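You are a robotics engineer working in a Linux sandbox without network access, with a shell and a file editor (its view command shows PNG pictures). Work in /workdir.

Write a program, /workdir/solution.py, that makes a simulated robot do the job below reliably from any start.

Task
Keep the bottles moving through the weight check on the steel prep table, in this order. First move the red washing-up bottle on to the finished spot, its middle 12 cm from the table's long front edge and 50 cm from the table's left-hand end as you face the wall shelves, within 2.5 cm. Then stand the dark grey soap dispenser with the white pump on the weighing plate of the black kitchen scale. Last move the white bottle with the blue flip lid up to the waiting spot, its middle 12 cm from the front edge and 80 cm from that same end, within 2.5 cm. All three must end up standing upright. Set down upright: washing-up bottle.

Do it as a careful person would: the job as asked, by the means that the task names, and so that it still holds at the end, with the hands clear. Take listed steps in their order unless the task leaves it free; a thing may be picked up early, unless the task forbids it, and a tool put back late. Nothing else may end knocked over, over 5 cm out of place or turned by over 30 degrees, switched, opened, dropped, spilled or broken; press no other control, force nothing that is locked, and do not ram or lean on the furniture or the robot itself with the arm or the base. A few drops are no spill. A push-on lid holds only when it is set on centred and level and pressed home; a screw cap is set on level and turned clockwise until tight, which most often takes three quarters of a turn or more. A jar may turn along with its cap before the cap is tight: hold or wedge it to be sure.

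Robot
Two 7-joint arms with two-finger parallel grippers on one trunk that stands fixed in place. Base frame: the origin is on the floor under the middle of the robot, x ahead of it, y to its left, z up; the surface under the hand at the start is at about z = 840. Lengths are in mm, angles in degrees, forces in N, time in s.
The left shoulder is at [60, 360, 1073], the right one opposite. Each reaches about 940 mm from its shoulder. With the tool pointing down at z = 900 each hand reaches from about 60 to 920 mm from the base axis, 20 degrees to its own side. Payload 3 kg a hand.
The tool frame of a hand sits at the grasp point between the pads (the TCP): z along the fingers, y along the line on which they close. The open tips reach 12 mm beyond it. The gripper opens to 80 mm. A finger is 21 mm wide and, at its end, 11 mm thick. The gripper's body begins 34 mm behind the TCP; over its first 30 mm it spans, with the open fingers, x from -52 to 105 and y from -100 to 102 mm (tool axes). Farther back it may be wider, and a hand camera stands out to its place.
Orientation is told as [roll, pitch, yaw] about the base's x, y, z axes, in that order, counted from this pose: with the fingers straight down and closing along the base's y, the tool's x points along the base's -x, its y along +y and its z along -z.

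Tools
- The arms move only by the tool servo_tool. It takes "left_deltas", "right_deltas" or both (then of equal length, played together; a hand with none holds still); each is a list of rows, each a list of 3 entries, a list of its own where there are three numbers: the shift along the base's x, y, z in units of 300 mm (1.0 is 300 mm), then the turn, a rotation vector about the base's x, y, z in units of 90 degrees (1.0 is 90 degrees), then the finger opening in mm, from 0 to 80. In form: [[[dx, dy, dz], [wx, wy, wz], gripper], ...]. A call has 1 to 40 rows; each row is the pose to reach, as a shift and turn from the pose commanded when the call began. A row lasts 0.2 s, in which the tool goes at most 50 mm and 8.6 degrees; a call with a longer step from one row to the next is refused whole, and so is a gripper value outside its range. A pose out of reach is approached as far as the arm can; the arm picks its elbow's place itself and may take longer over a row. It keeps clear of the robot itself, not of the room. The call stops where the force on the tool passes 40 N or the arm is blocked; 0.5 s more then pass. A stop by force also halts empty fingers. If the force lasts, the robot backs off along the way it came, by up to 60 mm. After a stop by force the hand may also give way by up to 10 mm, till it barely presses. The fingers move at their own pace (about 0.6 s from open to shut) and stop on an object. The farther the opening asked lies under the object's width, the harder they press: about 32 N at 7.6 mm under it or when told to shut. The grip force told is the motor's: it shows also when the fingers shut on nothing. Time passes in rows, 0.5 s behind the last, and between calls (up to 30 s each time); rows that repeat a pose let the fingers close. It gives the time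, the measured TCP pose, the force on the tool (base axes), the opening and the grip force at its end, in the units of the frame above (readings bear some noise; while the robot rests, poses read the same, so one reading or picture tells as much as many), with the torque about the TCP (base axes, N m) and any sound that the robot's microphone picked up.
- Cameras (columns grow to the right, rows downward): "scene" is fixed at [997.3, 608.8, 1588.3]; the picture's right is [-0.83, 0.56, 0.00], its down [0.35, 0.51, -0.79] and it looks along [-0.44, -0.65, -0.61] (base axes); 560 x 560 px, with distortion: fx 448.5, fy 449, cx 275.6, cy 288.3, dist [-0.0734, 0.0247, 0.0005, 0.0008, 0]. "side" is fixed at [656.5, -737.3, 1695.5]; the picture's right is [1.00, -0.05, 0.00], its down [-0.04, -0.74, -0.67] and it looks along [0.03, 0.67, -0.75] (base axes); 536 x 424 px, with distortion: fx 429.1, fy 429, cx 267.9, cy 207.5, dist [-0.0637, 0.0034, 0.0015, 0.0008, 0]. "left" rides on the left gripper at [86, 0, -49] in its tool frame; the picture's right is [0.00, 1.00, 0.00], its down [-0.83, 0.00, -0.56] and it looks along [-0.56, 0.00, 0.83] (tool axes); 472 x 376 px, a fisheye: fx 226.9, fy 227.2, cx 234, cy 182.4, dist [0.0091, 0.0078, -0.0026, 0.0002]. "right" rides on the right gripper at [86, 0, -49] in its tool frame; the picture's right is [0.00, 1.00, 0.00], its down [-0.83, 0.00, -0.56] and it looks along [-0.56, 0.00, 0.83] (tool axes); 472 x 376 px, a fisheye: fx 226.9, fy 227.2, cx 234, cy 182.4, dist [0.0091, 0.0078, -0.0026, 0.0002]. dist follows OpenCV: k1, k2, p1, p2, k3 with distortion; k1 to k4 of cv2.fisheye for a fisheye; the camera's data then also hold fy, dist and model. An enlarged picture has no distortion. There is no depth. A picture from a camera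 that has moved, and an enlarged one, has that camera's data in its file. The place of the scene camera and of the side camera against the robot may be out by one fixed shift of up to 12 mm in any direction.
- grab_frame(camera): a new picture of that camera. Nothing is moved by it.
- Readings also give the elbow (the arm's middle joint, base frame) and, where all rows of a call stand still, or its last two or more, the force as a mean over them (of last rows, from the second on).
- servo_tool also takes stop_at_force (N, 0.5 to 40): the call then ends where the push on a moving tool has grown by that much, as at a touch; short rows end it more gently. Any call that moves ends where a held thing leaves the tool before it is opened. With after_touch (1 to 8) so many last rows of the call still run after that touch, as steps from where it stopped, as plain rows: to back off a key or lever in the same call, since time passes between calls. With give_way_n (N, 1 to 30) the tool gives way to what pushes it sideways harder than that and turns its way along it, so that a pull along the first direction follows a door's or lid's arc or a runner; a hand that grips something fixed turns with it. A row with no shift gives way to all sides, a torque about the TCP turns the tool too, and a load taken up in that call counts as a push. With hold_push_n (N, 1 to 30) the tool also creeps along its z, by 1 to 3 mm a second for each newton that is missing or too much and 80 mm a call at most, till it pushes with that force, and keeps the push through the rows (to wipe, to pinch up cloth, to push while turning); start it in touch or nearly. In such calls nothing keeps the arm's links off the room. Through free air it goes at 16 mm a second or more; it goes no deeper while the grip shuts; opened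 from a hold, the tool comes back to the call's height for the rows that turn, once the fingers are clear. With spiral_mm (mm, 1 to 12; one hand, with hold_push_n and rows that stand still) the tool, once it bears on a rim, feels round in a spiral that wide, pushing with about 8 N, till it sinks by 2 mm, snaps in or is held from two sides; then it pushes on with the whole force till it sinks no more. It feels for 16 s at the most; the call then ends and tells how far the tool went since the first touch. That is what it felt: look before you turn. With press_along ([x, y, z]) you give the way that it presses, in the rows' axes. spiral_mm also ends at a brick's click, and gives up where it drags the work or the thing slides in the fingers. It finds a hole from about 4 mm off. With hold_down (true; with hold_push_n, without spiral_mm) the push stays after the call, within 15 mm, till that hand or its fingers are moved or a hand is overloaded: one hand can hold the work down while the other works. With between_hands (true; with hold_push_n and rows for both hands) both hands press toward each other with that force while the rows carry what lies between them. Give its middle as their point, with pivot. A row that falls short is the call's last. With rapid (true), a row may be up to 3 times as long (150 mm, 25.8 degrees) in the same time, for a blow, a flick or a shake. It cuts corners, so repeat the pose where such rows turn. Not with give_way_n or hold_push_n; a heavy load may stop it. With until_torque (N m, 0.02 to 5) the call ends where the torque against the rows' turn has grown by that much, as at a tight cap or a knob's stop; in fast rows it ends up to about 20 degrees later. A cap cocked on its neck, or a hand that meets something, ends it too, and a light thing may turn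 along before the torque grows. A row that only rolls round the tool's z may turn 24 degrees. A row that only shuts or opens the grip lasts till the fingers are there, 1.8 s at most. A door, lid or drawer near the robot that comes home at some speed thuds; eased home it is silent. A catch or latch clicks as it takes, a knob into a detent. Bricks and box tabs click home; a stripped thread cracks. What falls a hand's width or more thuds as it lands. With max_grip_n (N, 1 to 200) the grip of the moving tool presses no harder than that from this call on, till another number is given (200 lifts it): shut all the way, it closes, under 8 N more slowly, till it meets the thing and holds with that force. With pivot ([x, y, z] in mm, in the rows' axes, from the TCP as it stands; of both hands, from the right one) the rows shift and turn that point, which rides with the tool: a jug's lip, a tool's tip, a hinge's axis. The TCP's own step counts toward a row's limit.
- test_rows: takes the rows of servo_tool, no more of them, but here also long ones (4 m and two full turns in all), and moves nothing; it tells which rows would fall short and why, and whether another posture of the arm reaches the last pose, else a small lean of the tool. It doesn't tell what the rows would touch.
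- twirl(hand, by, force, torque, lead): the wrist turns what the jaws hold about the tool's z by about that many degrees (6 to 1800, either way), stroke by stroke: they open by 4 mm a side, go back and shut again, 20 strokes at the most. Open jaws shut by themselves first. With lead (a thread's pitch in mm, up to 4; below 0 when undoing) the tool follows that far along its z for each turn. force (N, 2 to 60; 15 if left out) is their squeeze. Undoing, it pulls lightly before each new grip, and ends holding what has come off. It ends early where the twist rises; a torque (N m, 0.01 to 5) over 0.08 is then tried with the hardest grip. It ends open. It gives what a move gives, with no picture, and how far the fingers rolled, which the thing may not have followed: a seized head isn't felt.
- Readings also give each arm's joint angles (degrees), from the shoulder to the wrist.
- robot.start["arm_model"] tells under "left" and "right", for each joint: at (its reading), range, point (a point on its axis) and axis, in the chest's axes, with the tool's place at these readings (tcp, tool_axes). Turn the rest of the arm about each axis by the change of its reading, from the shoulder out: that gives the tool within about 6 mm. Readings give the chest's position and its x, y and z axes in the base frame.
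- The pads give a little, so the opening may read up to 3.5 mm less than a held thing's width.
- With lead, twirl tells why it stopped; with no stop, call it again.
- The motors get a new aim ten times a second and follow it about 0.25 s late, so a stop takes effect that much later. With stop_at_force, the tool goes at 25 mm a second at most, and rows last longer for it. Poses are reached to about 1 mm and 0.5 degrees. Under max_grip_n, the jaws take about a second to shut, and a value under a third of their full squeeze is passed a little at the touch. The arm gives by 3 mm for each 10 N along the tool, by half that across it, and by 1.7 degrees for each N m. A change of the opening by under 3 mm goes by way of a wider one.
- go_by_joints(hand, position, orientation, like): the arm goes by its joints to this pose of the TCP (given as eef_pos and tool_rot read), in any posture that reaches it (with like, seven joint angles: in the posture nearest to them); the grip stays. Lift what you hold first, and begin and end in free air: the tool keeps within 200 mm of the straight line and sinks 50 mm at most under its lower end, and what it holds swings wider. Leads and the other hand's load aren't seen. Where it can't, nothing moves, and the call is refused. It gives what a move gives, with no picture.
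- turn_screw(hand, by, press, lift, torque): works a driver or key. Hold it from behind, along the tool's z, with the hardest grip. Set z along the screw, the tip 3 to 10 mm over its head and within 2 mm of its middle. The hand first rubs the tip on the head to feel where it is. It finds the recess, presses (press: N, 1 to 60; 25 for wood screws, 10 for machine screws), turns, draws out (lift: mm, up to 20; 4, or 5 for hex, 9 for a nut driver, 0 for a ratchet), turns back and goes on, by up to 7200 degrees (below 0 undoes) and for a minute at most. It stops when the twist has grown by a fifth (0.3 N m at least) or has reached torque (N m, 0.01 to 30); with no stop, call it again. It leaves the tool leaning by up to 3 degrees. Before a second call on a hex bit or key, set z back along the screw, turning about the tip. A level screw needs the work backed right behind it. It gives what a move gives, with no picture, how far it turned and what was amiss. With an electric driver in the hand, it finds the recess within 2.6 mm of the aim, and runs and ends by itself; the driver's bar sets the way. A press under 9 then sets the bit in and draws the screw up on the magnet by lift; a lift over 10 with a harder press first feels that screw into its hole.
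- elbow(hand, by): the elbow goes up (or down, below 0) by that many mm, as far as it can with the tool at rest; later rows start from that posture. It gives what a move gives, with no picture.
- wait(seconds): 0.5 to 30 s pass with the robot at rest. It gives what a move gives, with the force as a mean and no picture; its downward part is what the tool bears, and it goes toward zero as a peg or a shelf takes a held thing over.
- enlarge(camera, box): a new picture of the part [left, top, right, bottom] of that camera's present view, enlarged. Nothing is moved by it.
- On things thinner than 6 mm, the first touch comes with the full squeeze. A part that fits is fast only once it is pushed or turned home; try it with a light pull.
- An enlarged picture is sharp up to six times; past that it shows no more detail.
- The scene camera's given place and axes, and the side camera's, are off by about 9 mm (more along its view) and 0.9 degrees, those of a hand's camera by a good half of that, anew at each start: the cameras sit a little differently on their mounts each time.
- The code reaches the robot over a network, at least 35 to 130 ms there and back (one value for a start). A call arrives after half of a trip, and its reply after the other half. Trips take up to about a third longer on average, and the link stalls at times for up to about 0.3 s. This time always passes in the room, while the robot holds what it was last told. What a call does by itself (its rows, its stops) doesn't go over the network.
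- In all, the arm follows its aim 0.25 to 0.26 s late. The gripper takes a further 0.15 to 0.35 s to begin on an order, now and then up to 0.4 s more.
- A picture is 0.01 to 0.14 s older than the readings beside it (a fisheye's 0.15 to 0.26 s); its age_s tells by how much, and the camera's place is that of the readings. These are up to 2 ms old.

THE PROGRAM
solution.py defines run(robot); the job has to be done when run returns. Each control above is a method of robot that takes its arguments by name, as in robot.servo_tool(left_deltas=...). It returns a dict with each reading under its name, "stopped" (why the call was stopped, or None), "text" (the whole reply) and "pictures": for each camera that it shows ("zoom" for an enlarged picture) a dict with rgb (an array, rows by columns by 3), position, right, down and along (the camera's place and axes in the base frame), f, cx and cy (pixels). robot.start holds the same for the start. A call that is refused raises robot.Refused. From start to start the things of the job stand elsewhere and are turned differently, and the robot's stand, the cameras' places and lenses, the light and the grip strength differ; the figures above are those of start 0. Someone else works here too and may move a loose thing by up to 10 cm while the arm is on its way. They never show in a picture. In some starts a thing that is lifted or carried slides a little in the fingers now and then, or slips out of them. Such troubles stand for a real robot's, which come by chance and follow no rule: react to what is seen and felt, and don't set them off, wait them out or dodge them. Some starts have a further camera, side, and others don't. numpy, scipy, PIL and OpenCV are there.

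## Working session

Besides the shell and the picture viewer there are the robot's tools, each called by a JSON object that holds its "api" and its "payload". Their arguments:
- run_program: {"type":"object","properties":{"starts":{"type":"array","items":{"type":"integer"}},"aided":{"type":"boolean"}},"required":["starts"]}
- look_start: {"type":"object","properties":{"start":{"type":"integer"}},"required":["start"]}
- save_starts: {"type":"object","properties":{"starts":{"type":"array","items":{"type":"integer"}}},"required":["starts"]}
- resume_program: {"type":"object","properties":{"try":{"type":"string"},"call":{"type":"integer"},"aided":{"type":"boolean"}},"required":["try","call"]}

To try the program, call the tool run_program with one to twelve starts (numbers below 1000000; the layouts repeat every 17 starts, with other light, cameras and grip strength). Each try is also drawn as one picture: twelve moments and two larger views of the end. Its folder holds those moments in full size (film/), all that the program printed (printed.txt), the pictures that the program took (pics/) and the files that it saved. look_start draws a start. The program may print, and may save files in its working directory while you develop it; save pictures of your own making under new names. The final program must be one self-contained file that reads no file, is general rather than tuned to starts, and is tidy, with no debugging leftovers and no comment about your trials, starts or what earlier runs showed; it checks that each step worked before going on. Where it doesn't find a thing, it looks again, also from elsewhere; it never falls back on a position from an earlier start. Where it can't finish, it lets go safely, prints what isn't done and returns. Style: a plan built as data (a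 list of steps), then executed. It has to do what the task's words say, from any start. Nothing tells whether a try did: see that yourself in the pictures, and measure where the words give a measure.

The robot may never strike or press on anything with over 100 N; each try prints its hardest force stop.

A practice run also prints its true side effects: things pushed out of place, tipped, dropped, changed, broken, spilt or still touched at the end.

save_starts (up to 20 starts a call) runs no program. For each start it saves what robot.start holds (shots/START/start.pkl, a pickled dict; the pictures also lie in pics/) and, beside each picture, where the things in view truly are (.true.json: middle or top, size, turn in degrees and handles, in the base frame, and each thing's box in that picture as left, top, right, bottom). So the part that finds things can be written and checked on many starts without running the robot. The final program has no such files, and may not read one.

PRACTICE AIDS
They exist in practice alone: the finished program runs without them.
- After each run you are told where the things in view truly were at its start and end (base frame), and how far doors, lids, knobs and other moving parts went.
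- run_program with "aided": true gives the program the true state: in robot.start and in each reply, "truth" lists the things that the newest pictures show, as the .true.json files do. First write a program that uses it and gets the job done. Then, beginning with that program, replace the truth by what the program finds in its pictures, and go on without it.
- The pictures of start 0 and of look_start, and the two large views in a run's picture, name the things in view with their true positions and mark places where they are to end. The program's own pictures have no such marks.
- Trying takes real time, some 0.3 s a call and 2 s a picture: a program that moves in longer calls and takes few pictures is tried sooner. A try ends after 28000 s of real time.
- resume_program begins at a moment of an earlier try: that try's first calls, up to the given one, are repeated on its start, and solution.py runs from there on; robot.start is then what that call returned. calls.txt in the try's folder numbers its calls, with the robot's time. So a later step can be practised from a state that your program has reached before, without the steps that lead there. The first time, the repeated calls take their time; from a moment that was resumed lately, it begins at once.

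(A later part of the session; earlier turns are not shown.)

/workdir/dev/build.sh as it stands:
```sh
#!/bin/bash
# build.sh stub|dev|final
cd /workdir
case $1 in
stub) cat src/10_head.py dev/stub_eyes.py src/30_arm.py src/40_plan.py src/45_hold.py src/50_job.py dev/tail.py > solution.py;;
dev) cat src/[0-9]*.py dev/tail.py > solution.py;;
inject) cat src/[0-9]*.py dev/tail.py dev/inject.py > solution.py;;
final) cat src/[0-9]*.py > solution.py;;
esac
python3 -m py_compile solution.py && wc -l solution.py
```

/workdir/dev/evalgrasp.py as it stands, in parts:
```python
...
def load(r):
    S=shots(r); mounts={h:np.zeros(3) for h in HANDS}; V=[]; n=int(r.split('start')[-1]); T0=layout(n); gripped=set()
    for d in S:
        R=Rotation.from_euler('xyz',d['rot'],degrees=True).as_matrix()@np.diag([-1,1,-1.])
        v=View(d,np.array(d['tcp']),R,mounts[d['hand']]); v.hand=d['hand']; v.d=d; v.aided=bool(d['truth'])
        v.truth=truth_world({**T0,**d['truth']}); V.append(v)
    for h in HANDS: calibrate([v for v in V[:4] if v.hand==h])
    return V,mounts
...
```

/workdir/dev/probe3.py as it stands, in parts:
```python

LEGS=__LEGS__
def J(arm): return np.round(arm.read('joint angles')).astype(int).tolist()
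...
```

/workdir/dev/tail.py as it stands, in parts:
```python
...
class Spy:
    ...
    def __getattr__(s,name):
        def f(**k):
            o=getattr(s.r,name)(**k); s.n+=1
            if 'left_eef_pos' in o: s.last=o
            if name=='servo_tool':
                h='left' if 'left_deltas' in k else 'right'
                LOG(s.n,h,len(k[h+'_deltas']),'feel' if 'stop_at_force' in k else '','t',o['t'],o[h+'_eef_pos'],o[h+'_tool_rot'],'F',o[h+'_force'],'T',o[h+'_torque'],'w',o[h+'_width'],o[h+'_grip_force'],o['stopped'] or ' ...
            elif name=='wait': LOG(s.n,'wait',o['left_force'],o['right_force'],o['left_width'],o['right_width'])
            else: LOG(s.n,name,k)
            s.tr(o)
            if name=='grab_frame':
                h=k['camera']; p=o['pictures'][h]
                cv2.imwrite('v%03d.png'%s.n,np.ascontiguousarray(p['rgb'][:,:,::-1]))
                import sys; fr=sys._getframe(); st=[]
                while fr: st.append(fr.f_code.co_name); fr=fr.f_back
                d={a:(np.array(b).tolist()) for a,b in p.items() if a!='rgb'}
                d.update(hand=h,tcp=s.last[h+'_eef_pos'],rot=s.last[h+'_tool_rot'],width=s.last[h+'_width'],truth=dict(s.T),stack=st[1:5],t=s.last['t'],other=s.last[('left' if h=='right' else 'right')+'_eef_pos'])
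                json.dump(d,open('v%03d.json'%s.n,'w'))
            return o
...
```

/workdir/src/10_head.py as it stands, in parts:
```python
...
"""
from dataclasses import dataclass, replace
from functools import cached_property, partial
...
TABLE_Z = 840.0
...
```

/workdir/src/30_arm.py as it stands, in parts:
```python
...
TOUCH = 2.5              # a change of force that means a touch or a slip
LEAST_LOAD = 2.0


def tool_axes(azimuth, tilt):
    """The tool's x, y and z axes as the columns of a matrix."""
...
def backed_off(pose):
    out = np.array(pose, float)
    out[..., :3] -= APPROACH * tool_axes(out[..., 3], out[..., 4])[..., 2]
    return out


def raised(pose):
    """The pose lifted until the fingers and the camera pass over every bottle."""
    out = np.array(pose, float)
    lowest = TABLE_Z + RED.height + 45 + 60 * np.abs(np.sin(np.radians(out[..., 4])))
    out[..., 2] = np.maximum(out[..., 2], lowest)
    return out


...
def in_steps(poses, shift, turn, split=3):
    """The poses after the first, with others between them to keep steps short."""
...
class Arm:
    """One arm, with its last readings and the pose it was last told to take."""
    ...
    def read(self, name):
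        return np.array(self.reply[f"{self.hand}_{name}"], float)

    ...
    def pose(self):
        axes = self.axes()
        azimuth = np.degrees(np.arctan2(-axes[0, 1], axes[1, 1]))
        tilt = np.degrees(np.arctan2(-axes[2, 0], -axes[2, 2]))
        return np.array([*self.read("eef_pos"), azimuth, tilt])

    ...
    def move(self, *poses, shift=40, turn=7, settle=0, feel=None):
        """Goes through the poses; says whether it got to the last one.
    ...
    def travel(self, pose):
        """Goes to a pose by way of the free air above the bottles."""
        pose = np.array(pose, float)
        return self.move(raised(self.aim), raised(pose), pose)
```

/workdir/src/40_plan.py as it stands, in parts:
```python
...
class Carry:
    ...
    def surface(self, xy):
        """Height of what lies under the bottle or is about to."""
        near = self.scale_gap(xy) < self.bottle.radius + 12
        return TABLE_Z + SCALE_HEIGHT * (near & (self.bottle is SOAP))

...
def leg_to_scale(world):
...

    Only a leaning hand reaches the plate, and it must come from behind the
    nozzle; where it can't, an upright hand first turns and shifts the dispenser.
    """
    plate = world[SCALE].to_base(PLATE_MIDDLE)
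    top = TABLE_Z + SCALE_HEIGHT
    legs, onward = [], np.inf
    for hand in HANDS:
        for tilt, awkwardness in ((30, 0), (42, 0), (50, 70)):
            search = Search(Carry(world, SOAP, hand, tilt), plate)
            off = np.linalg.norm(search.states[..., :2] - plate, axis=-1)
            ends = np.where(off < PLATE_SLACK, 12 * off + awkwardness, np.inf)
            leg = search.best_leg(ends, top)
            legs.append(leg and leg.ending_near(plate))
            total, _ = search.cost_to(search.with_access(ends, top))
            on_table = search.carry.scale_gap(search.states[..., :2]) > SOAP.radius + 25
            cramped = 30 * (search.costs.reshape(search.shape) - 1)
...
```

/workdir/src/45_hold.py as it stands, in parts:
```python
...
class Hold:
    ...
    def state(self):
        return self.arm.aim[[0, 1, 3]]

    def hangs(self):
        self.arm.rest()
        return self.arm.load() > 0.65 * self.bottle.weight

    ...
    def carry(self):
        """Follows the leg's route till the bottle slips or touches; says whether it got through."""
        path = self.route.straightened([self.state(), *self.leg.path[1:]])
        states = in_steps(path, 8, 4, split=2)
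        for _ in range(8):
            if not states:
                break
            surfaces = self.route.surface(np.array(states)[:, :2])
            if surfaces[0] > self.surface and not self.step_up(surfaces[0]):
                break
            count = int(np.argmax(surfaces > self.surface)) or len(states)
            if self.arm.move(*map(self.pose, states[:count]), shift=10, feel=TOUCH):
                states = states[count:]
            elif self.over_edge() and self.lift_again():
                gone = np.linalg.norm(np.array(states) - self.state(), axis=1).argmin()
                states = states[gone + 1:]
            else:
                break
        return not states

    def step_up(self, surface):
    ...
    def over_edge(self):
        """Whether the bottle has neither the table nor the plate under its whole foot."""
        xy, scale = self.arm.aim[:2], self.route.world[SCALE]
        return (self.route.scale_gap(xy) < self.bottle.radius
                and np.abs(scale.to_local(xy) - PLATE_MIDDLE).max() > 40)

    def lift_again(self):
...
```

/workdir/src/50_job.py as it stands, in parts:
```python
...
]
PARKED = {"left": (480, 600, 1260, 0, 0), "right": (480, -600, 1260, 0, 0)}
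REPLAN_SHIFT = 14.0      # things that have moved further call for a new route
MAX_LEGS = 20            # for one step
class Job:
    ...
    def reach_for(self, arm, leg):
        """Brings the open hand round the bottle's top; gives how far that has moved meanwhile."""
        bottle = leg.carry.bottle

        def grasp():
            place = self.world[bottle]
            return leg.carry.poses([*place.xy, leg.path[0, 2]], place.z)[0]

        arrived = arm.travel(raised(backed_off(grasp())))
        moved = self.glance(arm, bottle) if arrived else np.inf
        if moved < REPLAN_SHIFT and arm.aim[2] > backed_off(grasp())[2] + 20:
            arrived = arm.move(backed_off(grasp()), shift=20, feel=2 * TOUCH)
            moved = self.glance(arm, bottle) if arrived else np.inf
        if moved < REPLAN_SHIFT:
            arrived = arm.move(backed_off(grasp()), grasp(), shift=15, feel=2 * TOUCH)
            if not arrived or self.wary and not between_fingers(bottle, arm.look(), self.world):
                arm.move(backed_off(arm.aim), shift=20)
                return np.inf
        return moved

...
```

```bash
cd /workdir; python3 - <<'E'
import pickle,glob,json
s=pickle.load(open(sorted(glob.glob('shots/*/start.pkl'))[0],'rb'))
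print(json.dumps(s['arm_model'],default=lambda a:a.tolist()))
print([k for k in s if k!='pictures'])
E
cat dev/plantest.py; cat dev/planrand.py; cat dev/ev.py; ls dev; cat runs/021_start80/calls.txt | sed -n 125,200p | cut -c1-160
```

```text
{"left": {"at": [6.63, 2.67, 3.55, 112.86, -0.18, 64.47, 10.25], "range": [[-164.0, 164.0], [-99.0, 99.0], [-164.0, 164.0], [6.0, 174.0], [-164.0, 164.0], [-33.0, 179.0], [-209.0, 119.0]], "point": [[60.0, 360.0, 0.0], [60.0, 360.0, 0.0], [74.6, 358.3, 315.7], [155.7, 343.7, 311.8], [531.8, 276.0, 220.8], [531.8, 276.0, 220.8], [618.4, 260.3, 113.8]], "axis": [[0.0, 0.0, -1.0], [0.1155, 0.9933, 0.0], [-0.0463, 0.0054, -0.9989], [0.1766, 0.9843, -0.0029], [-0.888, 0.1606, 0.4309], [0.178, 0.984, 0.0], [-0.0001, 0.0, 1.0]], "slides": [false, false, false, false, false, false, false], "tcp": [618.4, 260.3, 13.8], "tool_axes": [[-1.0, 0.0001, -0.0001], [0.0001, 1.0, 0.0], [0.0001, 0.0, -1.0]]}, "right": {"at": [4.41, -21.06, 4.73, 131.0, 1.79, 70.01, 8.22], "range": [[-164.0, 164.0], [-99.0, 99.0], [-164.0, 164.0], [6.0, 174.0], [-164.0, 164.0], [-33.0, 179.0], [-209.0, 119.0]], "point": [[60.0, -360.0, 0.0], [60.0, -360.0, 0.0], [-53.2, -368.7, 294.9], [22.8, -356.0, 324.4], [407.4, -297.9, 270.6], [407.4, -297.9, 270.6], [494.5, -285.3, 163.6]], "axis": [[0.0, 0.0, 1.0], [-0.077, 0.997, 0.0], [-0.3583, -0.0277, 0.9332], [-0.1535, 0.9877, -0.0296], [0.9301, 0.1343, -0.342], [-0.143, 0.9897, -0.0002], [-0.0001, -0.0003, -1.0]], "slides": [false, false, false, false, false, false, false], "tcp": [494.5, -285.4, 63.6], "tool_axes": [[-1.0, 0.0, 0.0001], [0.0, 1.0, -0.0003], [-0.0001, -0.0003, -1.0]]}}
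['stopped', 'text', 't', 'left_eef_pos', 'left_tool_rot', 'left_force', 'left_torque', 'left_width', 'left_grip_force', 'left_joint angles', 'left_elbow', 'right_eef_pos', 'right_tool_rot', 'right_force', 'right_torque', 'right_width', 'right_grip_force', 'right_joint angles', 'right_elbow', 'chest position', 'chest axes', 'arm_model']
import json,glob,time,sys
exec(''.join(open(f'/workdir/src/{f}').read() for f in ['10_head.py','30_arm.py','40_plan.py']))
NAMES={'washing-up liquid':RED,'grey soap dispenser':SOAP,'cream cleaner':WHITE}
def world_of(s):
    T={}
    for f in glob.glob(f'/workdir/shots/{s}/pics/*.true.json'):
        for t in json.load(open(f))['things']: T[t['name']]=t
    w={b:Place(*T[n]['centre'][:2],T[n]['yaw']) for n,b in NAMES.items()}
    p=T['kitchen scale pan']['top']; w[SCALE]=Place(p[0]-18,p[1]); f=T['front of the prep table']['top']; w[TABLE]=Place(f[0]-130,f[1]+870)
    return w
def show(l,t):
    if l is None: print('   NONE'); return
    p=l.carry.straightened(l.path); print('  ',l.carry.bottle.name[:5],l.carry.hand,l.carry.tilt,round(l.cost),np.round(p).astype(int).tolist(),'%.1fs'%(time.time()-t))
def apply(w,l):
    b=l.carry.bottle; w[b]=Place(*l.path[-1,:2],w[b].yaw+l.path[-1,2]-l.path[0,2],l.surface)
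PLAN=[Step(RED,'f',(120,500)),Step(SOAP,'s'),Step(WHITE,'w',(120,800))]
if __name__=='__main__':
  for s in ([int(a) for a in sys.argv[1:]] or range(17)):
    w=world_of(s); print(s,w[SCALE].to_base(PLATE_MIDDLE))
    for i,st in enumerate(PLAN):
      for k in range(5):
        if st.miss(w)<st.slack-9: break
        t=time.time(); l=next_leg(w,st,PLAN[i+1:]); show(l,t)
        if l is None: break
        apply(w,l)
      print('   miss',round(st.miss(w)))
exec(open('/workdir/dev/plantest.py').read().split("if __name__")[0])
import multiprocessing as mp
def one(n):
    rng=np.random.default_rng(n); w=world_of(n%17)
    while True:
        b=BOTTLES[rng.integers(3)]; a=rng.uniform(0,6.3); m=rng.uniform(40,100); p=replace(w[b],x=w[b].x+m*np.cos(a),y=w[b].y+m*np.sin(a),yaw=w[b].yaw+rng.uniform(-30,30))
        d=w[TABLE].to_local(p.xy)[0]; rim=p.to_base(np.array([[x,y] for x in np.linspace(-1,1,7) for y in (-1,0,1)])*b.half*.95)
        if 35<d<235 and all(w[o].outside(rim,o.half,o.rounding).min()>8 for o in BOTTLES if o is not b): break
    w[b]=p; w0={k.name[:3]:(round(v.x),round(v.y),round(v.yaw)) for k,v in w.items() if k in BOTTLES}; L=[]; ok=True
    for i,st in enumerate(PLAN):
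        for k in range(6):
            if st.miss(w)<st.slack-9: break
            l=next_leg(w,st,PLAN[i+1:])
            if l is None: break
            L.append((l.carry.bottle.name[:3],l.carry.tilt,round(l.cost))); apply(w,l)
        if st.miss(w)>st.slack-9: ok=False; break
    if not ok or max(x[2] for x in L)>2000 or len(L)>5: print(n,'OK' if ok else 'FAIL '+st.bottle.name[:3],w0,w[TABLE].xy,L,flush=True)
    return ok
with mp.Pool(2) as p: print(np.mean(p.map(one,range(*map(int,sys.argv[1:3])),1)))
import sys,re
# show events of a run's log: legs, stops, big moves with open fingers, tilts
for d in sys.argv[1:]:
    print('=====',d); last=''; w={'left':80,'right':80}
    for l in open(d+'/log.txt'):
        l=l.rstrip()
        m=re.match(r'(\d+) (left|right) (\d+) (feel)? ?t (\S+) (\[.*?\]) (\[.*?\]) F (\[.*?\]) T (\[.*?\]) w (\S+) (\S+) ?(.*)',l)
        if m:
            n,h,r,feel,t,p,rot,F,T,wd,g,st=m.groups(); was=w[h]; w[h]=float(wd); last=f'{n} {h[0]} {r} t{t} {p} F{F} w{wd}'; cur=(was,w[h])
            if st.strip() and (int(r)>8 or 'force' not in st or w[h]>60): print('  STOP',last,st[:24])
        elif l.startswith('LEG') or l.startswith('SEE') or l.startswith('ERR'): print(l[:150])
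        elif 'PART' in l: print(l,'|',last)
        elif 'MOVED' in l:
            t=l.split('tilt')[-1].strip()
            if (min(w.values())>70 and min(cur)>70) or (t!='None' and float(t)>2): print('  ',l.strip(),'|',last)
P.json
build.sh
calib.json
data.py
dbg1.py
dbg2.py
dbg3.py
dbg4.py
dbg5.py
dbg6.py
ev.py
evalbf.py
evalcal.py
evalcheck.py
evalglance.py
evalgrasp.py
evallater.py
evalsurvey.py
final_v1.py
final_v2.py
geo.py
glance.pkl
grasp.pkl
inject.py
legs.json
lib0.py
mont.py
mounts.json
old
oth.pkl
planrand.py
plantest.py
probe.py
probe2.py
probe3.py
prop.py
rim.py
show1.py
slip.py
slips2.py
stub_eyes.py
summ.py
tail.py
truemount.py
tuneshape.py
unwrap.py
vlib.py
125 260.3 s servo_tool
126 261.7 s servo_tool
127 262.8 s wait
128 263.0 s grab_frame
129 264.8 s servo_tool
130 265.7 s servo_tool
131 268.1 s servo_tool
132 269.2 s wait
133 269.4 s grab_frame
134 272.6 s servo_tool
135 273.7 s wait
136 273.8 s grab_frame
137 276.9 s servo_tool
138 277.9 s servo_tool
139 279.1 s wait
140 279.2 s grab_frame
141 280.2 s servo_tool
142 281.4 s wait
143 281.5 s grab_frame
144 309.2 s servo_tool
145 312.9 s servo_tool
146 314.1 s wait
147 314.2 s grab_frame
148 317.4 s servo_tool
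149 318.5 s wait
150 318.6 s grab_frame
151 321.2 s servo_tool
152 322.3 s servo_tool
153 323.4 s wait
154 323.5 s grab_frame
155 324.6 s servo_tool
156 325.7 s wait
157 325.8 s grab_frame
158 356.9 s servo_tool
159 359.3 s servo_tool
160 360.4 s wait
161 360.6 s grab_frame
162 363.6 s servo_tool
163 364.8 s wait
164 364.9 s grab_frame
165 368.1 s servo_tool
166 369.2 s servo_tool
167 370.3 s wait
168 370.4 s grab_frame
169 371.5 s servo_tool
170 372.6 s wait
171 372.7 s grab_frame
172 403.8 s servo_tool
173 407.6 s servo_tool
174 408.7 s wait
175 408.9 s grab_frame
176 412.0 s servo_tool
177 413.1 s wait
178 413.3 s grab_frame
179 415.8 s servo_tool
180 416.9 s servo_tool
181 418.0 s wait
182 418.1 s grab_frame
183 419.2 s servo_tool
184 420.3 s wait
185 420.4 s grab_frame
186 451.7 s servo_tool
187 452.7 s servo_tool
```

```bash
cd /workdir; cat > dev/probe4.py <<'E'

LEGS=__LEGS__
def J(arm): return np.round(arm.read('joint angles')).astype(int).tolist()
def reset(robot,arm):
    r=robot.go_by_joints(hand='right',position=[620,-430,1280],orientation=[0,10,0],like=[0,0,0,100,0,80,0])
    arm.reply=r; arm.aim=arm.pose(); return r
def run(robot):
    arm=Arm(robot,'right'); print(J(arm))
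    out=open('log.txt','w')
    for hand,tilt,path in LEGS:
        reset(robot,arm)
        P=[np.array([x,y,985.,a,tilt]) for x,y,a in path]; rec=[]
        def note(ok,tag=''): rec.append((tag+('' if ok else '!'),J(arm),arm.read('elbow').round().astype(int).tolist()))
        def go(*p,**k):
            ok=arm.move(*p,**k); note(ok); return ok
        note(arm.travel(raised(backed_off(P[0]))))
        for _ in range(5):
            if arm.read('joint angles')[5]>38: break
            t=arm.reply['t']; arm.reply=robot.elbow(hand='right',by=-30); note(not arm.reply['stopped'],'e')
            print(arm.reply['text'][:300] if len(rec)<3 and tilt==50 else '',arm.reply['t']-t,(arm.pose()-arm.aim).round(1))
        go(backed_off(P[0]),P[0],shift=5)
        S=in_steps([p+[0,0,20,0,0] for p in P],5,2.5)
        for k in range(0,len(S),16): 
            if not go(*S[k:k+16],shift=10): break
        go(backed_off(arm.aim),raised(backed_off(arm.aim)),shift=25)
        arm.reply=robot.elbow(hand='right',by=200); note(not arm.reply['stopped'],'u')
        note(arm.travel((620,-430,1280,0,-10)))
        print(tilt,path[0],path[-1],' '.join('%s%d/%d'%(o,j[4],j[5]) for o,j,e in rec),file=out,flush=True)
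        print('#',rec,file=out,flush=True)
E
python3 - <<'E'
import json
L=json.load(open('/workdir/dev/legs.json'))
L=[l for l in L if l[1]==50]+[l for l in L if l[1]==42][:8]+[l for l in L if l[1]==30][3:5]
src=''.join(open(f'/workdir/src/{f}').read() for f in ['10_head.py','30_arm.py'])
open('/workdir/solution.py','w').write(src+open('/workdir/dev/probe4.py').read().replace('__LEGS__',repr(L)))
print(len(L))
E
```

```text
15
```

{"api": "resume_program", "payload": {"try": "021_start80", "call": 131}}

```text
start 80: the program ran to its end; ended at 898 s after 200 calls; force stops 0; side effects: soap dispenser tipped; picture: runs/028_start80/film.png
truly, at the start (base frame, mm): washing-up liquid middle [644.0, 100.0, 952.0], turned 0.0 degrees; front of the prep table top [690.0, -180.0, 840.0], turned 0.0 degrees; grey soap dispenser middle [672.0, -396.0, 912.0], turned -170.0 degrees; kitchen scale pan top [968.0, -190.0, 858.0], turned -90.0 degrees; cream cleaner middle [585.0, -200.0, 943.0], turned 0.0 degrees; cream cleaner flip lid middle [585.0, -200.0, 1050.0], turned to -0.0 degrees (shut 0.0, open 150.0); soap pump middle [674.0, -390.0, 1006.0], slid to -0.0 (shut 0.0, open 13.0); sink plug middle [880.0, 240.0, 858.0], turned 0.0 degrees; scrubbing brush middle [899.0, 47.0, 882.0], turned 80.0 degrees; sponge middle [960.0, 180.0, 856.0]
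truly, at the end (base frame, mm): washing-up liquid middle [679.0, 186.0, 952.0], turned 0.0 degrees; front of the prep table top [690.0, -180.0, 840.0], turned 0.0 degrees; grey soap dispenser middle [744.0, -200.0, 867.0], turned 86.0 degrees; kitchen scale pan top [968.0, -190.0, 858.0], turned -90.0 degrees; cream cleaner middle [668.0, -555.0, 943.0], turned 1.0 degrees; cream cleaner flip lid middle [668.0, -556.0, 1050.0], turned to -0.0 degrees (shut 0.0, open 150.0)
truly, parts that move: cream cleaner flip lid turns from 0 (shut) to 150 (open) degrees: -0 at the start, -0 to -0 on the way, -0 at the end; soap pump slides from 0 (shut) to 13 (open) mm: -0 at the start, -0 to -0 on the way, -0 at the end; kitchen scale tare button slides from 0 (shut) to 2 (open) mm: -0 at the start, -0 to -0 on the way, -0 at the end; spray bottle trigger turns from 0 (shut) to 20 (open) degrees: -0 at the start, -0 to -0 on the way, -0 at the end
ip_force: 0.1
left_joint angles: [-13.6, 40.0, -14.7, 33.8, 0.7, 125.2, -25.7]
left_elbow: [311.6, 442.1, 1262.2]
right_eef_pos: [679.6, -18 2.900000000000034 [ 0.   0.3  0.3 -0.1 -0.3]
 1.3999999999999773 [-0.1  0.4  0.3 -0.  -0.3]
 1.3000000000000114 [-0.1  0.5  0.3 -0.  -0.2]
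 1.1999999999999886 [ 0.   0.4  0.4 -0.  -0.2]
 1.1000000000000227 [ 0.   0.2  0.3 -0.1 -0.2]
t: 404.1
left_eef_pos: [639.4, 597.7, 1231.3]
left_tool_rot: [0.2, 20.1, 0.5]
left_force: [0.2, -0.2, -0.5]
left_torque: [-0.01, 0.0, 0.03]
left_width: 80.1
left_grip_force: 0.1
left_joint angles: [-13.6, 40.1, -14.7, 33.8, 0.6, 125.2, -25.7]
left_elbow: [312.7, 443.1, 1266.2]
right_eef_pos: [696.2, 2.3000000000000114 [-0.4 -0.5  1.9  0.  -0.1]
 1.1999999999999886 [-0.3 -0.6  0.9  0.1 -0.2]
 1.099999999999966 [-0.3 -0.5  0.9  0.1 -0.2]
t: 442.9
left_eef_pos: [639.5, 597.7, 1231.6]
left_tool_rot: [0.2, 20.0, 0.5]
left_force: [0.3, 0.9, -0.6]
left_torque: [-0.02, 0.03, 0.03]
left_width: 80.1
left_grip_force: 0.1
left_joint angles: [-13.7, 40.2, -14.6, 33.4, 0.6, 125.4, -25.7]
left_elbow: [313.6, 440.7, 1263.6]
right_eef_pos: [712.3, 3.099999999999966 [ 0.6 -0.3 -0.1  0.   0. ]
 1.2000000000000455 [ 0.6 -0.5 -0.2 -0.  -0.1]
 1.1999999999999886 [ 0.6 -0.6 -0.3 -0.  -0.1]
 1.6999999999999318 [ 0.4 -1.2 -0.5  0.   0. ]
 1.3000000000000682 [ 0.2 -0.8 -0.6  0.   0. ]
 1.1999999999999318 [ 0.3 -0.9 -0.6  0.   0. ]
 1.1000000000000227 [ 0.3 -0.9 -0.5  0.   0.1]
 1.0 [ 0.2 -0.9 -0.9  0.   0.1]
 2.7000000000000455 [-0.  -0.8 -0.6  0.2 -0.2]
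 1.2999999999999545 [ 0.1 -0.6 -0.4  0.2 -0.2]
 1.2000000000000455 [ 0.1 -0.8 -0.5  0.1 -0.2]
 1.1000000000000227 [ 0.2 -0.8 -0.   0.1 -0.2]
 1.099999999999909 [ 0.3 -0.8 -0.1  0.1 -0.2]
 2.6000000000000227 [ 0.2 -0.2  0.2  0.  -0.1]
 1.2999999999999545 [ 0.3 -0.2  0.5  0.   0. ]
 1.2000000000000455 [-0.1 -0.3  0.3  0.   0. ]
 1.1000000000000227 [-0.1 -0.3  0.2  0.   0. ]
 1.099999999999909 [-0.1 -0.3  0.2  0.   0. ]
 2.699999999999932 [ 0.  -0.4  0.1  0.  -0.1]
 1.3000000000000682 [ 0.  -0.1 -0.   0.1 -0.1]
 1.1999999999999318 [ 0.4  0.1  0.2 -0.   0. ]
 1.1000000000000227 [ 0.4 -0.1  0.3  0.1  0. ]
 2.8999999999999773 [-0.4  0.8  0.2  0.2  0.1]
 2.3999999999999773 [-0.3  1.1  0.5  0.3  0.1]
 2.1000000000000227 [-0.1 -0.  -0.1 -0.1 -0.2]
 1.3000000000000682 [-0.  -0.1 -0.  -0.1 -0.2]
 1.1999999999999318 [-0.  -0.  -0.  -0.1 -0.2]
 1.1000000000000227 [-0.   0.1 -0.2 -0.1 -0.2]
 1.1000000000000227 [ 0.1 -0.  -0.  -0.1 -0.2]
 1.7999999999999545 [-0. -0. -0. -0. -0.]
```

```bash
cd /workdir; grep -v '^#' runs/028_start80/log.txt | cut -c1-260; grep '^#' runs/028_start80/log.txt | sed -n '1p;2p;3p;5p;7p' | tr -d ' ' | sed "s/),(/\n/g"
```

```text
50 [716, -113, 10] [958, -142, 10] -44/9 e23/6 e56/14 e71/22 e79/29 e84/34 111/27 103/31 98/33 92/36 90/37 87/46 u28/24 13/109
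50 [752, -67, 4] [955, -140, 4] -55/20 e-81/38 e-90/47 -112/44 -107/40 -103/40 -94/39 -90/49 u-41/29 -6/108
50 [731, -206, -17] [957, -191, -17] -59/30 e-13/17 e13/17 e34/20 e49/25 e60/31 77/12 68/22 62/28 56/38 55/44 u-9/34 11/108
50 [748, -68, 17] [959, -143, 17] -31/8 e-74/25 e-84/35 e-92/43 -115/37 -108/34 -100/34 -86/36 -85/45 u-23/24 -5/107
50 [764, -292, 12] [955, -190, 12] 32/6 e77/24 e87/35 e93/44 118/39 111/34 105/35 98/36 95/37 90/46 u15/20 3/108
42 [613, -150, 58] [913, -135, 43] 46/39 74/25 66/25 59/25 52/29 46/39 43/47 u43/47 7/108
42 [626, -132, -6] [911, -132, -6] -34/27 e6/22 e28/25 e43/30 e52/34 e59/39 79/19 75/25 72/29 68/35 65/40 60/48 u3/35 12/109
42 [718, -291, -28] [913, -141, -28] -45/36 e-3/27 e17/28 e32/31 e43/35 e53/41 68/24 61/31 56/37 53/43 50/51 49/53 46/62 u-12/56 11/108
42 [718, -255, -14] [913, -135, -14] -39/26 e11/20 e34/24 e48/30 e58/35 e65/40 84/25 75/29 70/35 66/40 63/45 59/54 u-12/41 11/108
42 [722, -386, -21] [917, -146, -21] -35/22 e22/19 e45/26 e58/32 e68/39 89/25 80/27 74/30 68/35 64/41 61/45 59/49 55/58 u-8/48 12/108
42 [713, -253, 43] [923, -133, 43] 46/36 e72/55 94/49 92/46 92/48 92/52 90/56 84/66 u44/49 18/110
42 [624, -118, 53] [909, -133, 53] 45/33 e70/51 92/38 90/48 90/55 91/59 91/62 86/72 u56/60 21/110
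42 [672, -396, 27] [942, -186, 27] 42/31 e1/24 e-20/25 e-35/29 e-46/33 e-56/39 -74/19 -70/23 -68/26 -65/31 -64/35 -63/40 -59/48 u-27/38 -13/108
30 [565, -109, 30] [910, -139, 30] 12/30 e43/39 36/8 48/20 54/30 56/38 56/48 56/54 53/64 u32/58 15/109
30 [716, -136, 70] [911, -196, 40] 28/56 31/38 24/28 22/38 20/48 18/59 u18/59 1/108
#[('',[5,-1,13,124,-44,9,49],[134,-335,1392]
'e',[-67,-17,88,127,23,6,-3],[100,-245,1375]
'e',[-69,-29,90,123,56,14,-27],[84,-186,1349]
'e',[-70,-39,87,121,71,22,-34],[70,-146,1320]
'e',[-72,-48,85,120,79,29,-38],[66,-114,1286]
'e',[-72,-54,82,120,84,34,-39],[62,-96,1262]
'',[-90,-64,105,111,111,27,-54],[139,-69,1195]
'',[-103,-68,106,96,103,31,-46],[205,-87,1173]
'',[-118,-75,106,76,98,33,-36],[273,-122,1137]
'',[-137,-83,104,47,92,36,-22],[346,-204,1091]
'',[-142,-85,103,40,90,37,-18],[361,-230,1084]
'',[-126,-68,98,63,87,46,-26],[301,-169,1179]
'u',[-146,-43,151,67,28,24,-10],[305,-245,1252]
'',[-142,-19,122,70,13,109,-17],[217,-327,1358])]
#[('',[12,8,12,111,-55,20,64],[178,-317,1375]
'e',[-42,26,76,109,-81,38,75],[228,-408,1348]
'e',[-46,37,86,108,-90,47,75],[257,-442,1320]
'',[-29,52,66,101,-112,44,88],[331,-428,1243]
'',[-30,56,65,92,-107,40,77],[338,-437,1220]
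'',[-22,66,63,72,-103,40,62],[370,-405,1166]
'',[-8,79,65,40,-94,39,40],[384,-328,1097]
'',[-21,61,72,63,-90,49,45],[358,-394,1202]
'u',[1,42,21,66,-41,29,35],[326,-327,1257]
'',[-29,12,27,71,-6,108,-3],[199,-395,1366])]
#[('',[-3,-1,20,120,-59,30,79],[134,-337,1389]
'e',[-72,-24,84,124,-13,17,49],[100,-221,1365]
'e',[-74,-34,86,124,13,17,30],[87,-172,1339]
'e',[-75,-43,86,123,34,20,16],[85,-137,1308]
'e',[-77,-51,85,121,49,25,6],[84,-105,1279]
'e',[-78,-59,83,120,60,31,0],[83,-82,1245]
'',[-97,-60,110,114,77,12,-10],[167,-84,1206]
'',[-106,-68,108,97,68,22,2],[218,-92,1169]
'',[-121,-76,107,75,62,28,12],[286,-130,1123]
'',[-142,-84,104,42,56,38,24],[359,-227,1087]
'',[-127,-69,99,60,55,44,16],[306,-171,1174]
'u',[-145,-45,147,63,-9,34,42],[310,-240,1248]
'',[-144,-17,126,71,11,108,-15],[212,-333,1362])]
#[('',[1,0,7,125,32,6,-34],[143,-349,1390]
'e',[92,25,-91,119,77,24,-62],[136,-224,1358]
'e',[90,37,-95,119,87,35,-64],[141,-173,1330]
'e',[89,47,-98,119,93,44,-64],[145,-137,1297]
'',[71,58,-75,111,118,39,-78],[226,-124,1224]
'',[73,60,-74,103,111,34,-65],[219,-110,1210]
'',[62,67,-71,86,105,35,-54],[268,-130,1171]
'',[46,77,-71,60,98,36,-39],[334,-187,1119]
'',[40,80,-72,50,95,37,-33],[353,-218,1101]
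'',[52,65,-79,68,90,46,-36],[303,-174,1194]
'u',[18,37,-10,74,15,20,-11],[306,-294,1278]
'',[11,12,-22,70,3,108,-10],[207,-360,1364])]
#[('',[-2,-14,27,134,-34,27,58],[52,-322,1397]
'e',[-38,-28,62,136,6,22,30],[17,-233,1372]
'e',[-46,-38,70,134,28,25,14],[-2,-185,1338]
'e',[-51,-46,72,133,43,30,4],[-10,-149,1313]
'e',[-54,-52,73,132,52,34,-1],[-9,-124,1286]
'e',[-57,-58,73,131,59,39,-5],[-14,-103,1261]
'',[-75,-54,102,128,79,19,-18],[73,-82,1244]
'',[-89,-58,104,113,75,25,-15],[131,-79,1222]
'',[-104,-63,108,97,72,29,-11],[203,-94,1195]
'',[-118,-70,110,76,68,35,-4],[276,-128,1154]
'',[-129,-76,109,58,65,40,3],[319,-167,1128]
'',[-119,-63,101,68,60,48,1],[273,-147,1200]
'u',[-140,-39,148,72,3,35,25],[278,-230,1277]
'',[-143,-18,124,70,12,109,-16],[213,-333,1361])]
```

```bash
cd /workdir; python3 - <<'E'
import re
def sub(f,a,b):
    s=open(f).read(); assert s.count(a)==1,(f,a,s.count(a)); open(f,'w').write(s.replace(a,b))
sub('src/10_head.py','from dataclasses import','from contextlib import suppress\nfrom dataclasses import')
sub('src/30_arm.py','''LEAST_LOAD = 2.0
''','''LEAST_LOAD = 2.0
PARKED = {"left": (480, 600, 1260, 0, 0), "right": (480, -600, 1260, 0, 0)}
USUAL_POSTURE = [0, 0, 0, 100, 0, 80, 0]
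''')
sub('src/50_job.py','''PARKED = {"left": (480, 600, 1260, 0, 0), "right": (480, -600, 1260, 0, 0)}
''','')
sub('src/30_arm.py','''        pose = np.array(pose, float)
        return self.move(raised(self.aim), raised(pose), pose)
''','''        pose = np.array(pose, float)
        for fell_short in (False, True):
            if fell_short or np.abs(self.read("joint angles")[[0, 2]]).max() > 100:
                self.unwind()
            if self.move(raised(self.aim), raised(pose), pose):
                return True
        return False

    def unwind(self):
        """Parks the arm and brings it back to its usual posture, away from its joints' limits."""
        parked = np.array(PARKED[self.hand], float)
        self.move(raised(self.aim), parked)
        if not self.reply["stopped"]:
            with suppress(self.robot.Refused):
                self.reply = self.robot.go_by_joints(hand=self.hand, position=parked[:3].tolist(),
                                                     orientation=[0, 0, 0], like=USUAL_POSTURE)
                self.aim = self.pose()

    def bend_wrist(self):
        """Lowers the elbow if the wrist is so nearly straight that it might wind round."""
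        for _ in range(5):
            twist, bend = self.read("joint angles")[4:6]
            if bend > 38 or bend * np.cos(np.radians(twist)) > 17:
                return
            self.reply = self.robot.elbow(hand=self.hand, by=-30)
''')
sub('src/40_plan.py','(50, 70)','(50, 300)')
sub('src/50_job.py','''        arrived = arm.travel(raised(backed_off(grasp())))
''','''        arrived = arm.travel(raised(backed_off(grasp())))
        arm.bend_wrist()
''')
sub('src/45_hold.py','''        states = in_steps(path, 8, 4, split=2)
        for _ in range(8):
            if not states:
                break
''','''        route = states = in_steps(path, 8, 4, split=2)
        for _ in range(8):
            if not states:
                break
''')
sub('src/45_hold.py','''            elif self.over_edge() and self.lift_again():
                gone = np.linalg.norm(np.array(states) - self.state(), axis=1).argmin()
                states = states[gone + 1:]
            else:
                break
        return not states
''','''            elif self.arm.reply["stopped"] and self.over_edge() and self.lift_again():
                states = states[self.nearest(states) + 1:]
            else:
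                break
        if states and self.over_edge() and self.hangs():
            self.go_back([path[0], *route[:self.nearest(route)]])
        return not states

    def nearest(self, states):
        return np.linalg.norm(np.array(states) - self.state(), axis=1).argmin()

    def go_back(self, passed):
        """Returns along the way it came till the bottle is clear of the scale."""
        clear = self.route.surface(np.array(passed)[:, :2]) == TABLE_Z
        last = np.flatnonzero(clear).max(initial=0)
        self.arm.move(*map(self.pose, passed[last:][::-1]), shift=10, feel=2 * TOUCH)
''')
sub('dev/tail.py',"""o[h+'_grip_force'],o['stopped'] or ''""","""o[h+'_grip_force'],o['stopped'] or '','J',[round(a) for a in o[h+'_joint angles']]""")
sub('dev/ev.py',"""n,h,r,feel,t,p,rot,F,T,wd,g,st=m.groups();""","""n,h,r,feel,t,p,rot,F,T,wd,g,st=m.groups(); st=re.sub(r'J \\[.*?\\]','',st);""")
sub('dev/ev.py',"""        elif 'PART' in l""","""        elif re.match(r'\\d+ (go_by|elbow)',l): print('  ',l[:40],'|',last)
        elif 'PART' in l""")
E
cat > dev/force50.py <<'E'

# ======== forced 50 degree lean
NOBEND=__NOBEND__
if NOBEND: Arm.bend_wrist=lambda self: None
E
dev/build.sh dev; sed -i 's/(50, 300)/(50, 70)/' solution.py; sed 's/__NOBEND__/True/' dev/force50.py >> solution.py; grep -n "(50, " solution.py
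```

```text
1264 solution.py
869:        for tilt, awkwardness in ((30, 0), (42, 0), (50, 70)):
```

{"api": "run_program", "payload": {"starts": [80]}}

```text
start 80: the program ran to its end; ended at 432 s after 198 calls; force stops 0; side effects: none; picture: runs/029_start80/film.png
truly, at the start (base frame, mm): washing-up liquid middle [644.0, 100.0, 952.0], turned 0.0 degrees; front of the prep table top [690.0, -180.0, 840.0], turned 0.0 degrees; grey soap dispenser middle [672.0, -396.0, 912.0], turned -170.0 degrees; kitchen scale pan top [968.0, -190.0, 858.0], turned -90.0 degrees; cream cleaner middle [585.0, -200.0, 943.0], turned 0.0 degrees; cream cleaner flip lid middle [585.0, -200.0, 1050.0], turned to -0.0 degrees (shut 0.0, open 150.0); soap pump middle [674.0, -390.0, 1006.0], slid to -0.0 (shut 0.0, open 13.0); sink plug middle [880.0, 240.0, 858.0], turned 0.0 degrees; scrubbing brush middle [899.0, 47.0, 882.0], turned 80.0 degrees; sponge middle [960.0, 180.0, 856.0]
truly, at the end (base frame, mm): washing-up liquid middle [680.0, 187.0, 952.0], turned 0.0 degrees; front of the prep table top [690.0, -180.0, 840.0], turned 0.0 degrees; grey soap dispenser middle [968.0, -189.0, 930.0], turned 130.0 degrees; kitchen scale pan top [968.0, -190.0, 858.0], turned -90.0 degrees; cream cleaner middle [678.0, -114.0, 943.0], turned -1.0 degrees
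truly, parts that move: cream cleaner flip lid turns from 0 (shut) to 150 (open) degrees: -0 at the start, -0 to 0.5 on the way, -0 at the end; soap pump slides from 0 (shut) to 13 (open) mm: -0 at the start, -0 to -0 on the way, -0 at the end; kitchen scale tare button slides from 0 (shut) to 2 (open) mm: -0 at the start, -0 to -0 on the way, -0 at the end; spray bottle trigger turns from 0 (shut) to 20 (open) degrees: -0 at the start, -0 to -0 on the way, -0 at the end
Done: the red washing-up bottle stands on the finished spot, 1 mm from its middle.
Done: the soap dispenser stands on the scale's weighing plate, 3 mm from its middle.
Done: the white bottle stands on the waiting spot, 1 mm from its middle.
calls 198 legs 6 t 431.5 real 556
```

```bash
cd /workdir; python3 dev/ev.py runs/029_start80; grep -n 'J \[' runs/029_start80/log.txt | sed -E 's/ F \[.*\] w/ w/' | awk '/ (4[0-9]|5[0-9])\.[0-9], |-(4[0-9]|5[0-9])\.[0-9], /' | cut -c1-170 | tail -32
```

```text
===== runs/029_start80
LEG ('red w', 'left', 0, 110, [[644, 99, -4], [680, 186, -4]]) 0.2s
LEG ('white', 'right', 0, 926, [[586, -199, -45], [631, -199, -45], [781, -334, -45], [781, -454, -45], [670, -554, -45]]) 3.3s
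LEG ('soap ', 'right', 0, 1245, [[673, -395, 57], [763, -290, -3]]) 1.6s
LEG ('soap ', 'right', 50, 498, [[765, -291, 12], [780, -216, 12], [870, -171, 12], [969, -188, 12]]) 1.3s
  STOP 106 r 11 t239.6 [779.4, -214.6, 985.5] F[0.2, 1.5, -3.1] w27.0 stopped in row 11 (right
   114 go_by_joints {'hand': 'right', 'posi | 113 r 13 t248.3 [709.9, -250.1, 1161.8] F[0.9, 0.5, 0.2] w80.1
LEG ('soap ', 'right', 50, 418, [[780, -215, 14], [870, -170, 14], [968, -189, 14]]) 1.1s
  STOP 145 r 12 t318.4 [968.6, -188.7, 1003.2] F[0.6, 0.6, -2.9] w26.4 stopped in row 6 (right 
LEG ('white', 'right', 0, 454, [[670, -553, 43], [680, -114, 43]]) 0.4s
113:84 right 10  t 198.2 [712.7, -301.6, 1156.0] [0.3, -50.0, 11.7] w 79.8 0.1  J [-8, 0, 16, 125, 32, 6, -34]  
117:87 right 7 feel t 205.5 [712.5, -300.5, 1030.6] [0.3, -49.9, 11.8] w 79.8 0.1  J [-16, 17, 31, 113, 108, -7, -113]  
121:90 right 6 feel t 210.7 [764.8, -291.3, 985.4] [0.3, -49.9, 11.8] w 79.8 0.0  J [-5, 28, 20, 100, 114, -7, -121]  
125:93 right 3  t 214.2 [764.8, -291.2, 985.7] [0.3, -50.0, 11.8] w 27.0 33.2  J [-5, 28, 20, 100, 114, -7, -121]  
126:94 right 2  t 215.3 [765.1, -291.0, 994.8] [0.4, -49.9, 11.8] w 27.0 33.1  J [-11, 29, 27, 100, 109, -10, -118]  
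128:96 right 10 feel t 220.5 [779.5, -215.8, 993.3] [0.6, -50.3, 12.0] w 27.0 32.8  J [2, 33, 22, 93, 108, -14, -112]  
130:98 right 5 feel t 223.5 [779.6, -215.1, 985.6] [0.3, -50.2, 12.2] w 27.0 33.1 stopped in row 5 (right hand): the force on the tool changed by as much as was asked; th
131:99 right 3  t 224.7 [781.0, -215.0, 1013.5] [0.4, -50.2, 12.0] w 27.0 33.4  J [-8, 36, 36, 89, 108, -21, -119]  
133:101 right 26 feel t 229.6 [841.8, -185.2, 1015.9] [0.2, -50.4, 12.0] w 27.0 33.4  J [6, 55, 20, 45, 152, -32, -165]  
135:103 right 9 feel t 234.2 [779.0, -215.3, 1012.0] [-0.1, -49.8, 12.2] w 27.0 33.1  J [5, 34, 14, 81, 152, -17, -157]  
138:106 right 11 feel t 239.6 [779.4, -214.6, 985.5] [-0.1, -49.8, 12.2] w 27.0 33.8 stopped in row 11 (right hand): the force on the tool changed by as much as was asked
139:107 right 3  t 241.4 [779.5, -215.3, 986.3] [0.7, -49.8, 11.6] w 80.1 0.1  J [6, 36, 12, 82, 151, -14, -154]  
140:108 right 4  t 242.8 [726.6, -225.1, 1030.6] [0.6, -49.8, 11.6] w 80.1 0.1  J [5, 23, 13, 96, 151, -13, -152]  
144:111 right 5  t 245.9 [726.8, -226.5, 1155.4] [0.4, -49.5, 11.8] w 80.1 0.0  J [-16, 24, 41, 82, 147, -33, -157]  
145:112 right 14  t 247.1 [717.0, -239.3, 1160.6] [0.4, -48.3, 11.4] w 80.1 0.1  J [-8, 20, 25, 81, 164, -33, -170]  
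146:113 right 13  t 248.3 [709.9, -250.1, 1161.8] [0.2, -47.7, 11.0] w 80.1 0.0  J [-11, 19, 27, 83, 164, -33, -170]  
168:129 right 11  t 284.9 [729.8, -227.6, 1155.1] [-0.3, -49.8, 14.3] w 80.1 0.1  J [9, 5, 4, 121, 12, 4, -14]  
172:132 right 7 feel t 291.9 [727.5, -224.7, 1030.3] [-0.3, -49.9, 14.3] w 80.1 0.1  J [-3, 17, 19, 126, 19, -13, -23]  
176:135 right 6 feel t 297.0 [780.5, -215.2, 985.0] [-0.3, -49.8, 14.3] w 80.1 0.2  J [2, 29, 13, 114, 19, -13, -24]  
177:136 right 3  t 298.9 [780.4, -215.1, 985.2] [-0.3, -49.9, 14.3] w 26.4 32.9  J [2, 29, 14, 114, 19, -13, -24]  
178:137 right 2  t 299.9 [780.8, -215.5, 994.8] [0.0, -50.1, 14.0] w 26.4 33.2  J [2, 28, 14, 114, 19, -12, -23]  
181:140 right 5 feel t 304.1 [780.2, -214.7, 985.3] [0.0, -50.3, 14.1] w 26.4 32.9 stopped in row 5 (right hand): the force on the tool changed by as much as was asked; t
182:141 right 3  t 305.3 [782.0, -214.5, 1012.7] [-0.1, -49.6, 14.2] w 26.4 32.7  J [5, 26, 10, 113, 20, -9, -23]  
184:143 right 26 feel t 315.4 [967.9, -188.0, 1013.5] [0.1, -50.0, 13.5] w 26.4 32.9  J [14, 64, -6, 46, 15, 20, -12]  
186:145 right 12 feel t 318.4 [968.6, -188.7, 1003.2] [-0.1, -50.0, 13.6] w 26.4 32.5 stopped in row 6 (right hand): the force on the tool changed by as much as was asked
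187:146 right 3  t 320.5 [968.9, -188.6, 1003.6] [0.5, -50.0, 13.2] w 79.9 0.1  J [14, 66, -5, 45, 15, 20, -12]  
188:147 right 4  t 321.9 [916.0, -201.1, 1048.2] [0.2, -50.0, 13.5] w 79.9 0.0  J [14, 45, -3, 74, 17, 11, -16]  
192:150 right 4  t 324.9 [916.7, -201.1, 1155.8] [0.1, -49.8, 13.5] w 79.9 0.0  J [15, 40, -7, 68, 14, 23, -12]  
```

```bash
cd /workdir; dev/build.sh dev; sed -i 's/(50, 300)/(50, 0)/' solution.py; cat > dev/check.py <<'E'
import sys,re,numpy as np
# reads run_program text on stdin is not available; use joints from logs
for d in sys.argv[1:]:
    J=[];ub=0;el=0
    for l in open(d+'/log.txt'):
        m=re.search(r'J (\[.*?\])',l)
        if m: J.append(eval(m.group(1)))
        ub+='go_by_joints' in l; el+=' elbow ' in l
    J=np.array(J); print(d,'min',J.min(0),'max',J.max(0),'unwinds',ub,'elbow',el)
E
```

```text
1264 solution.py
```

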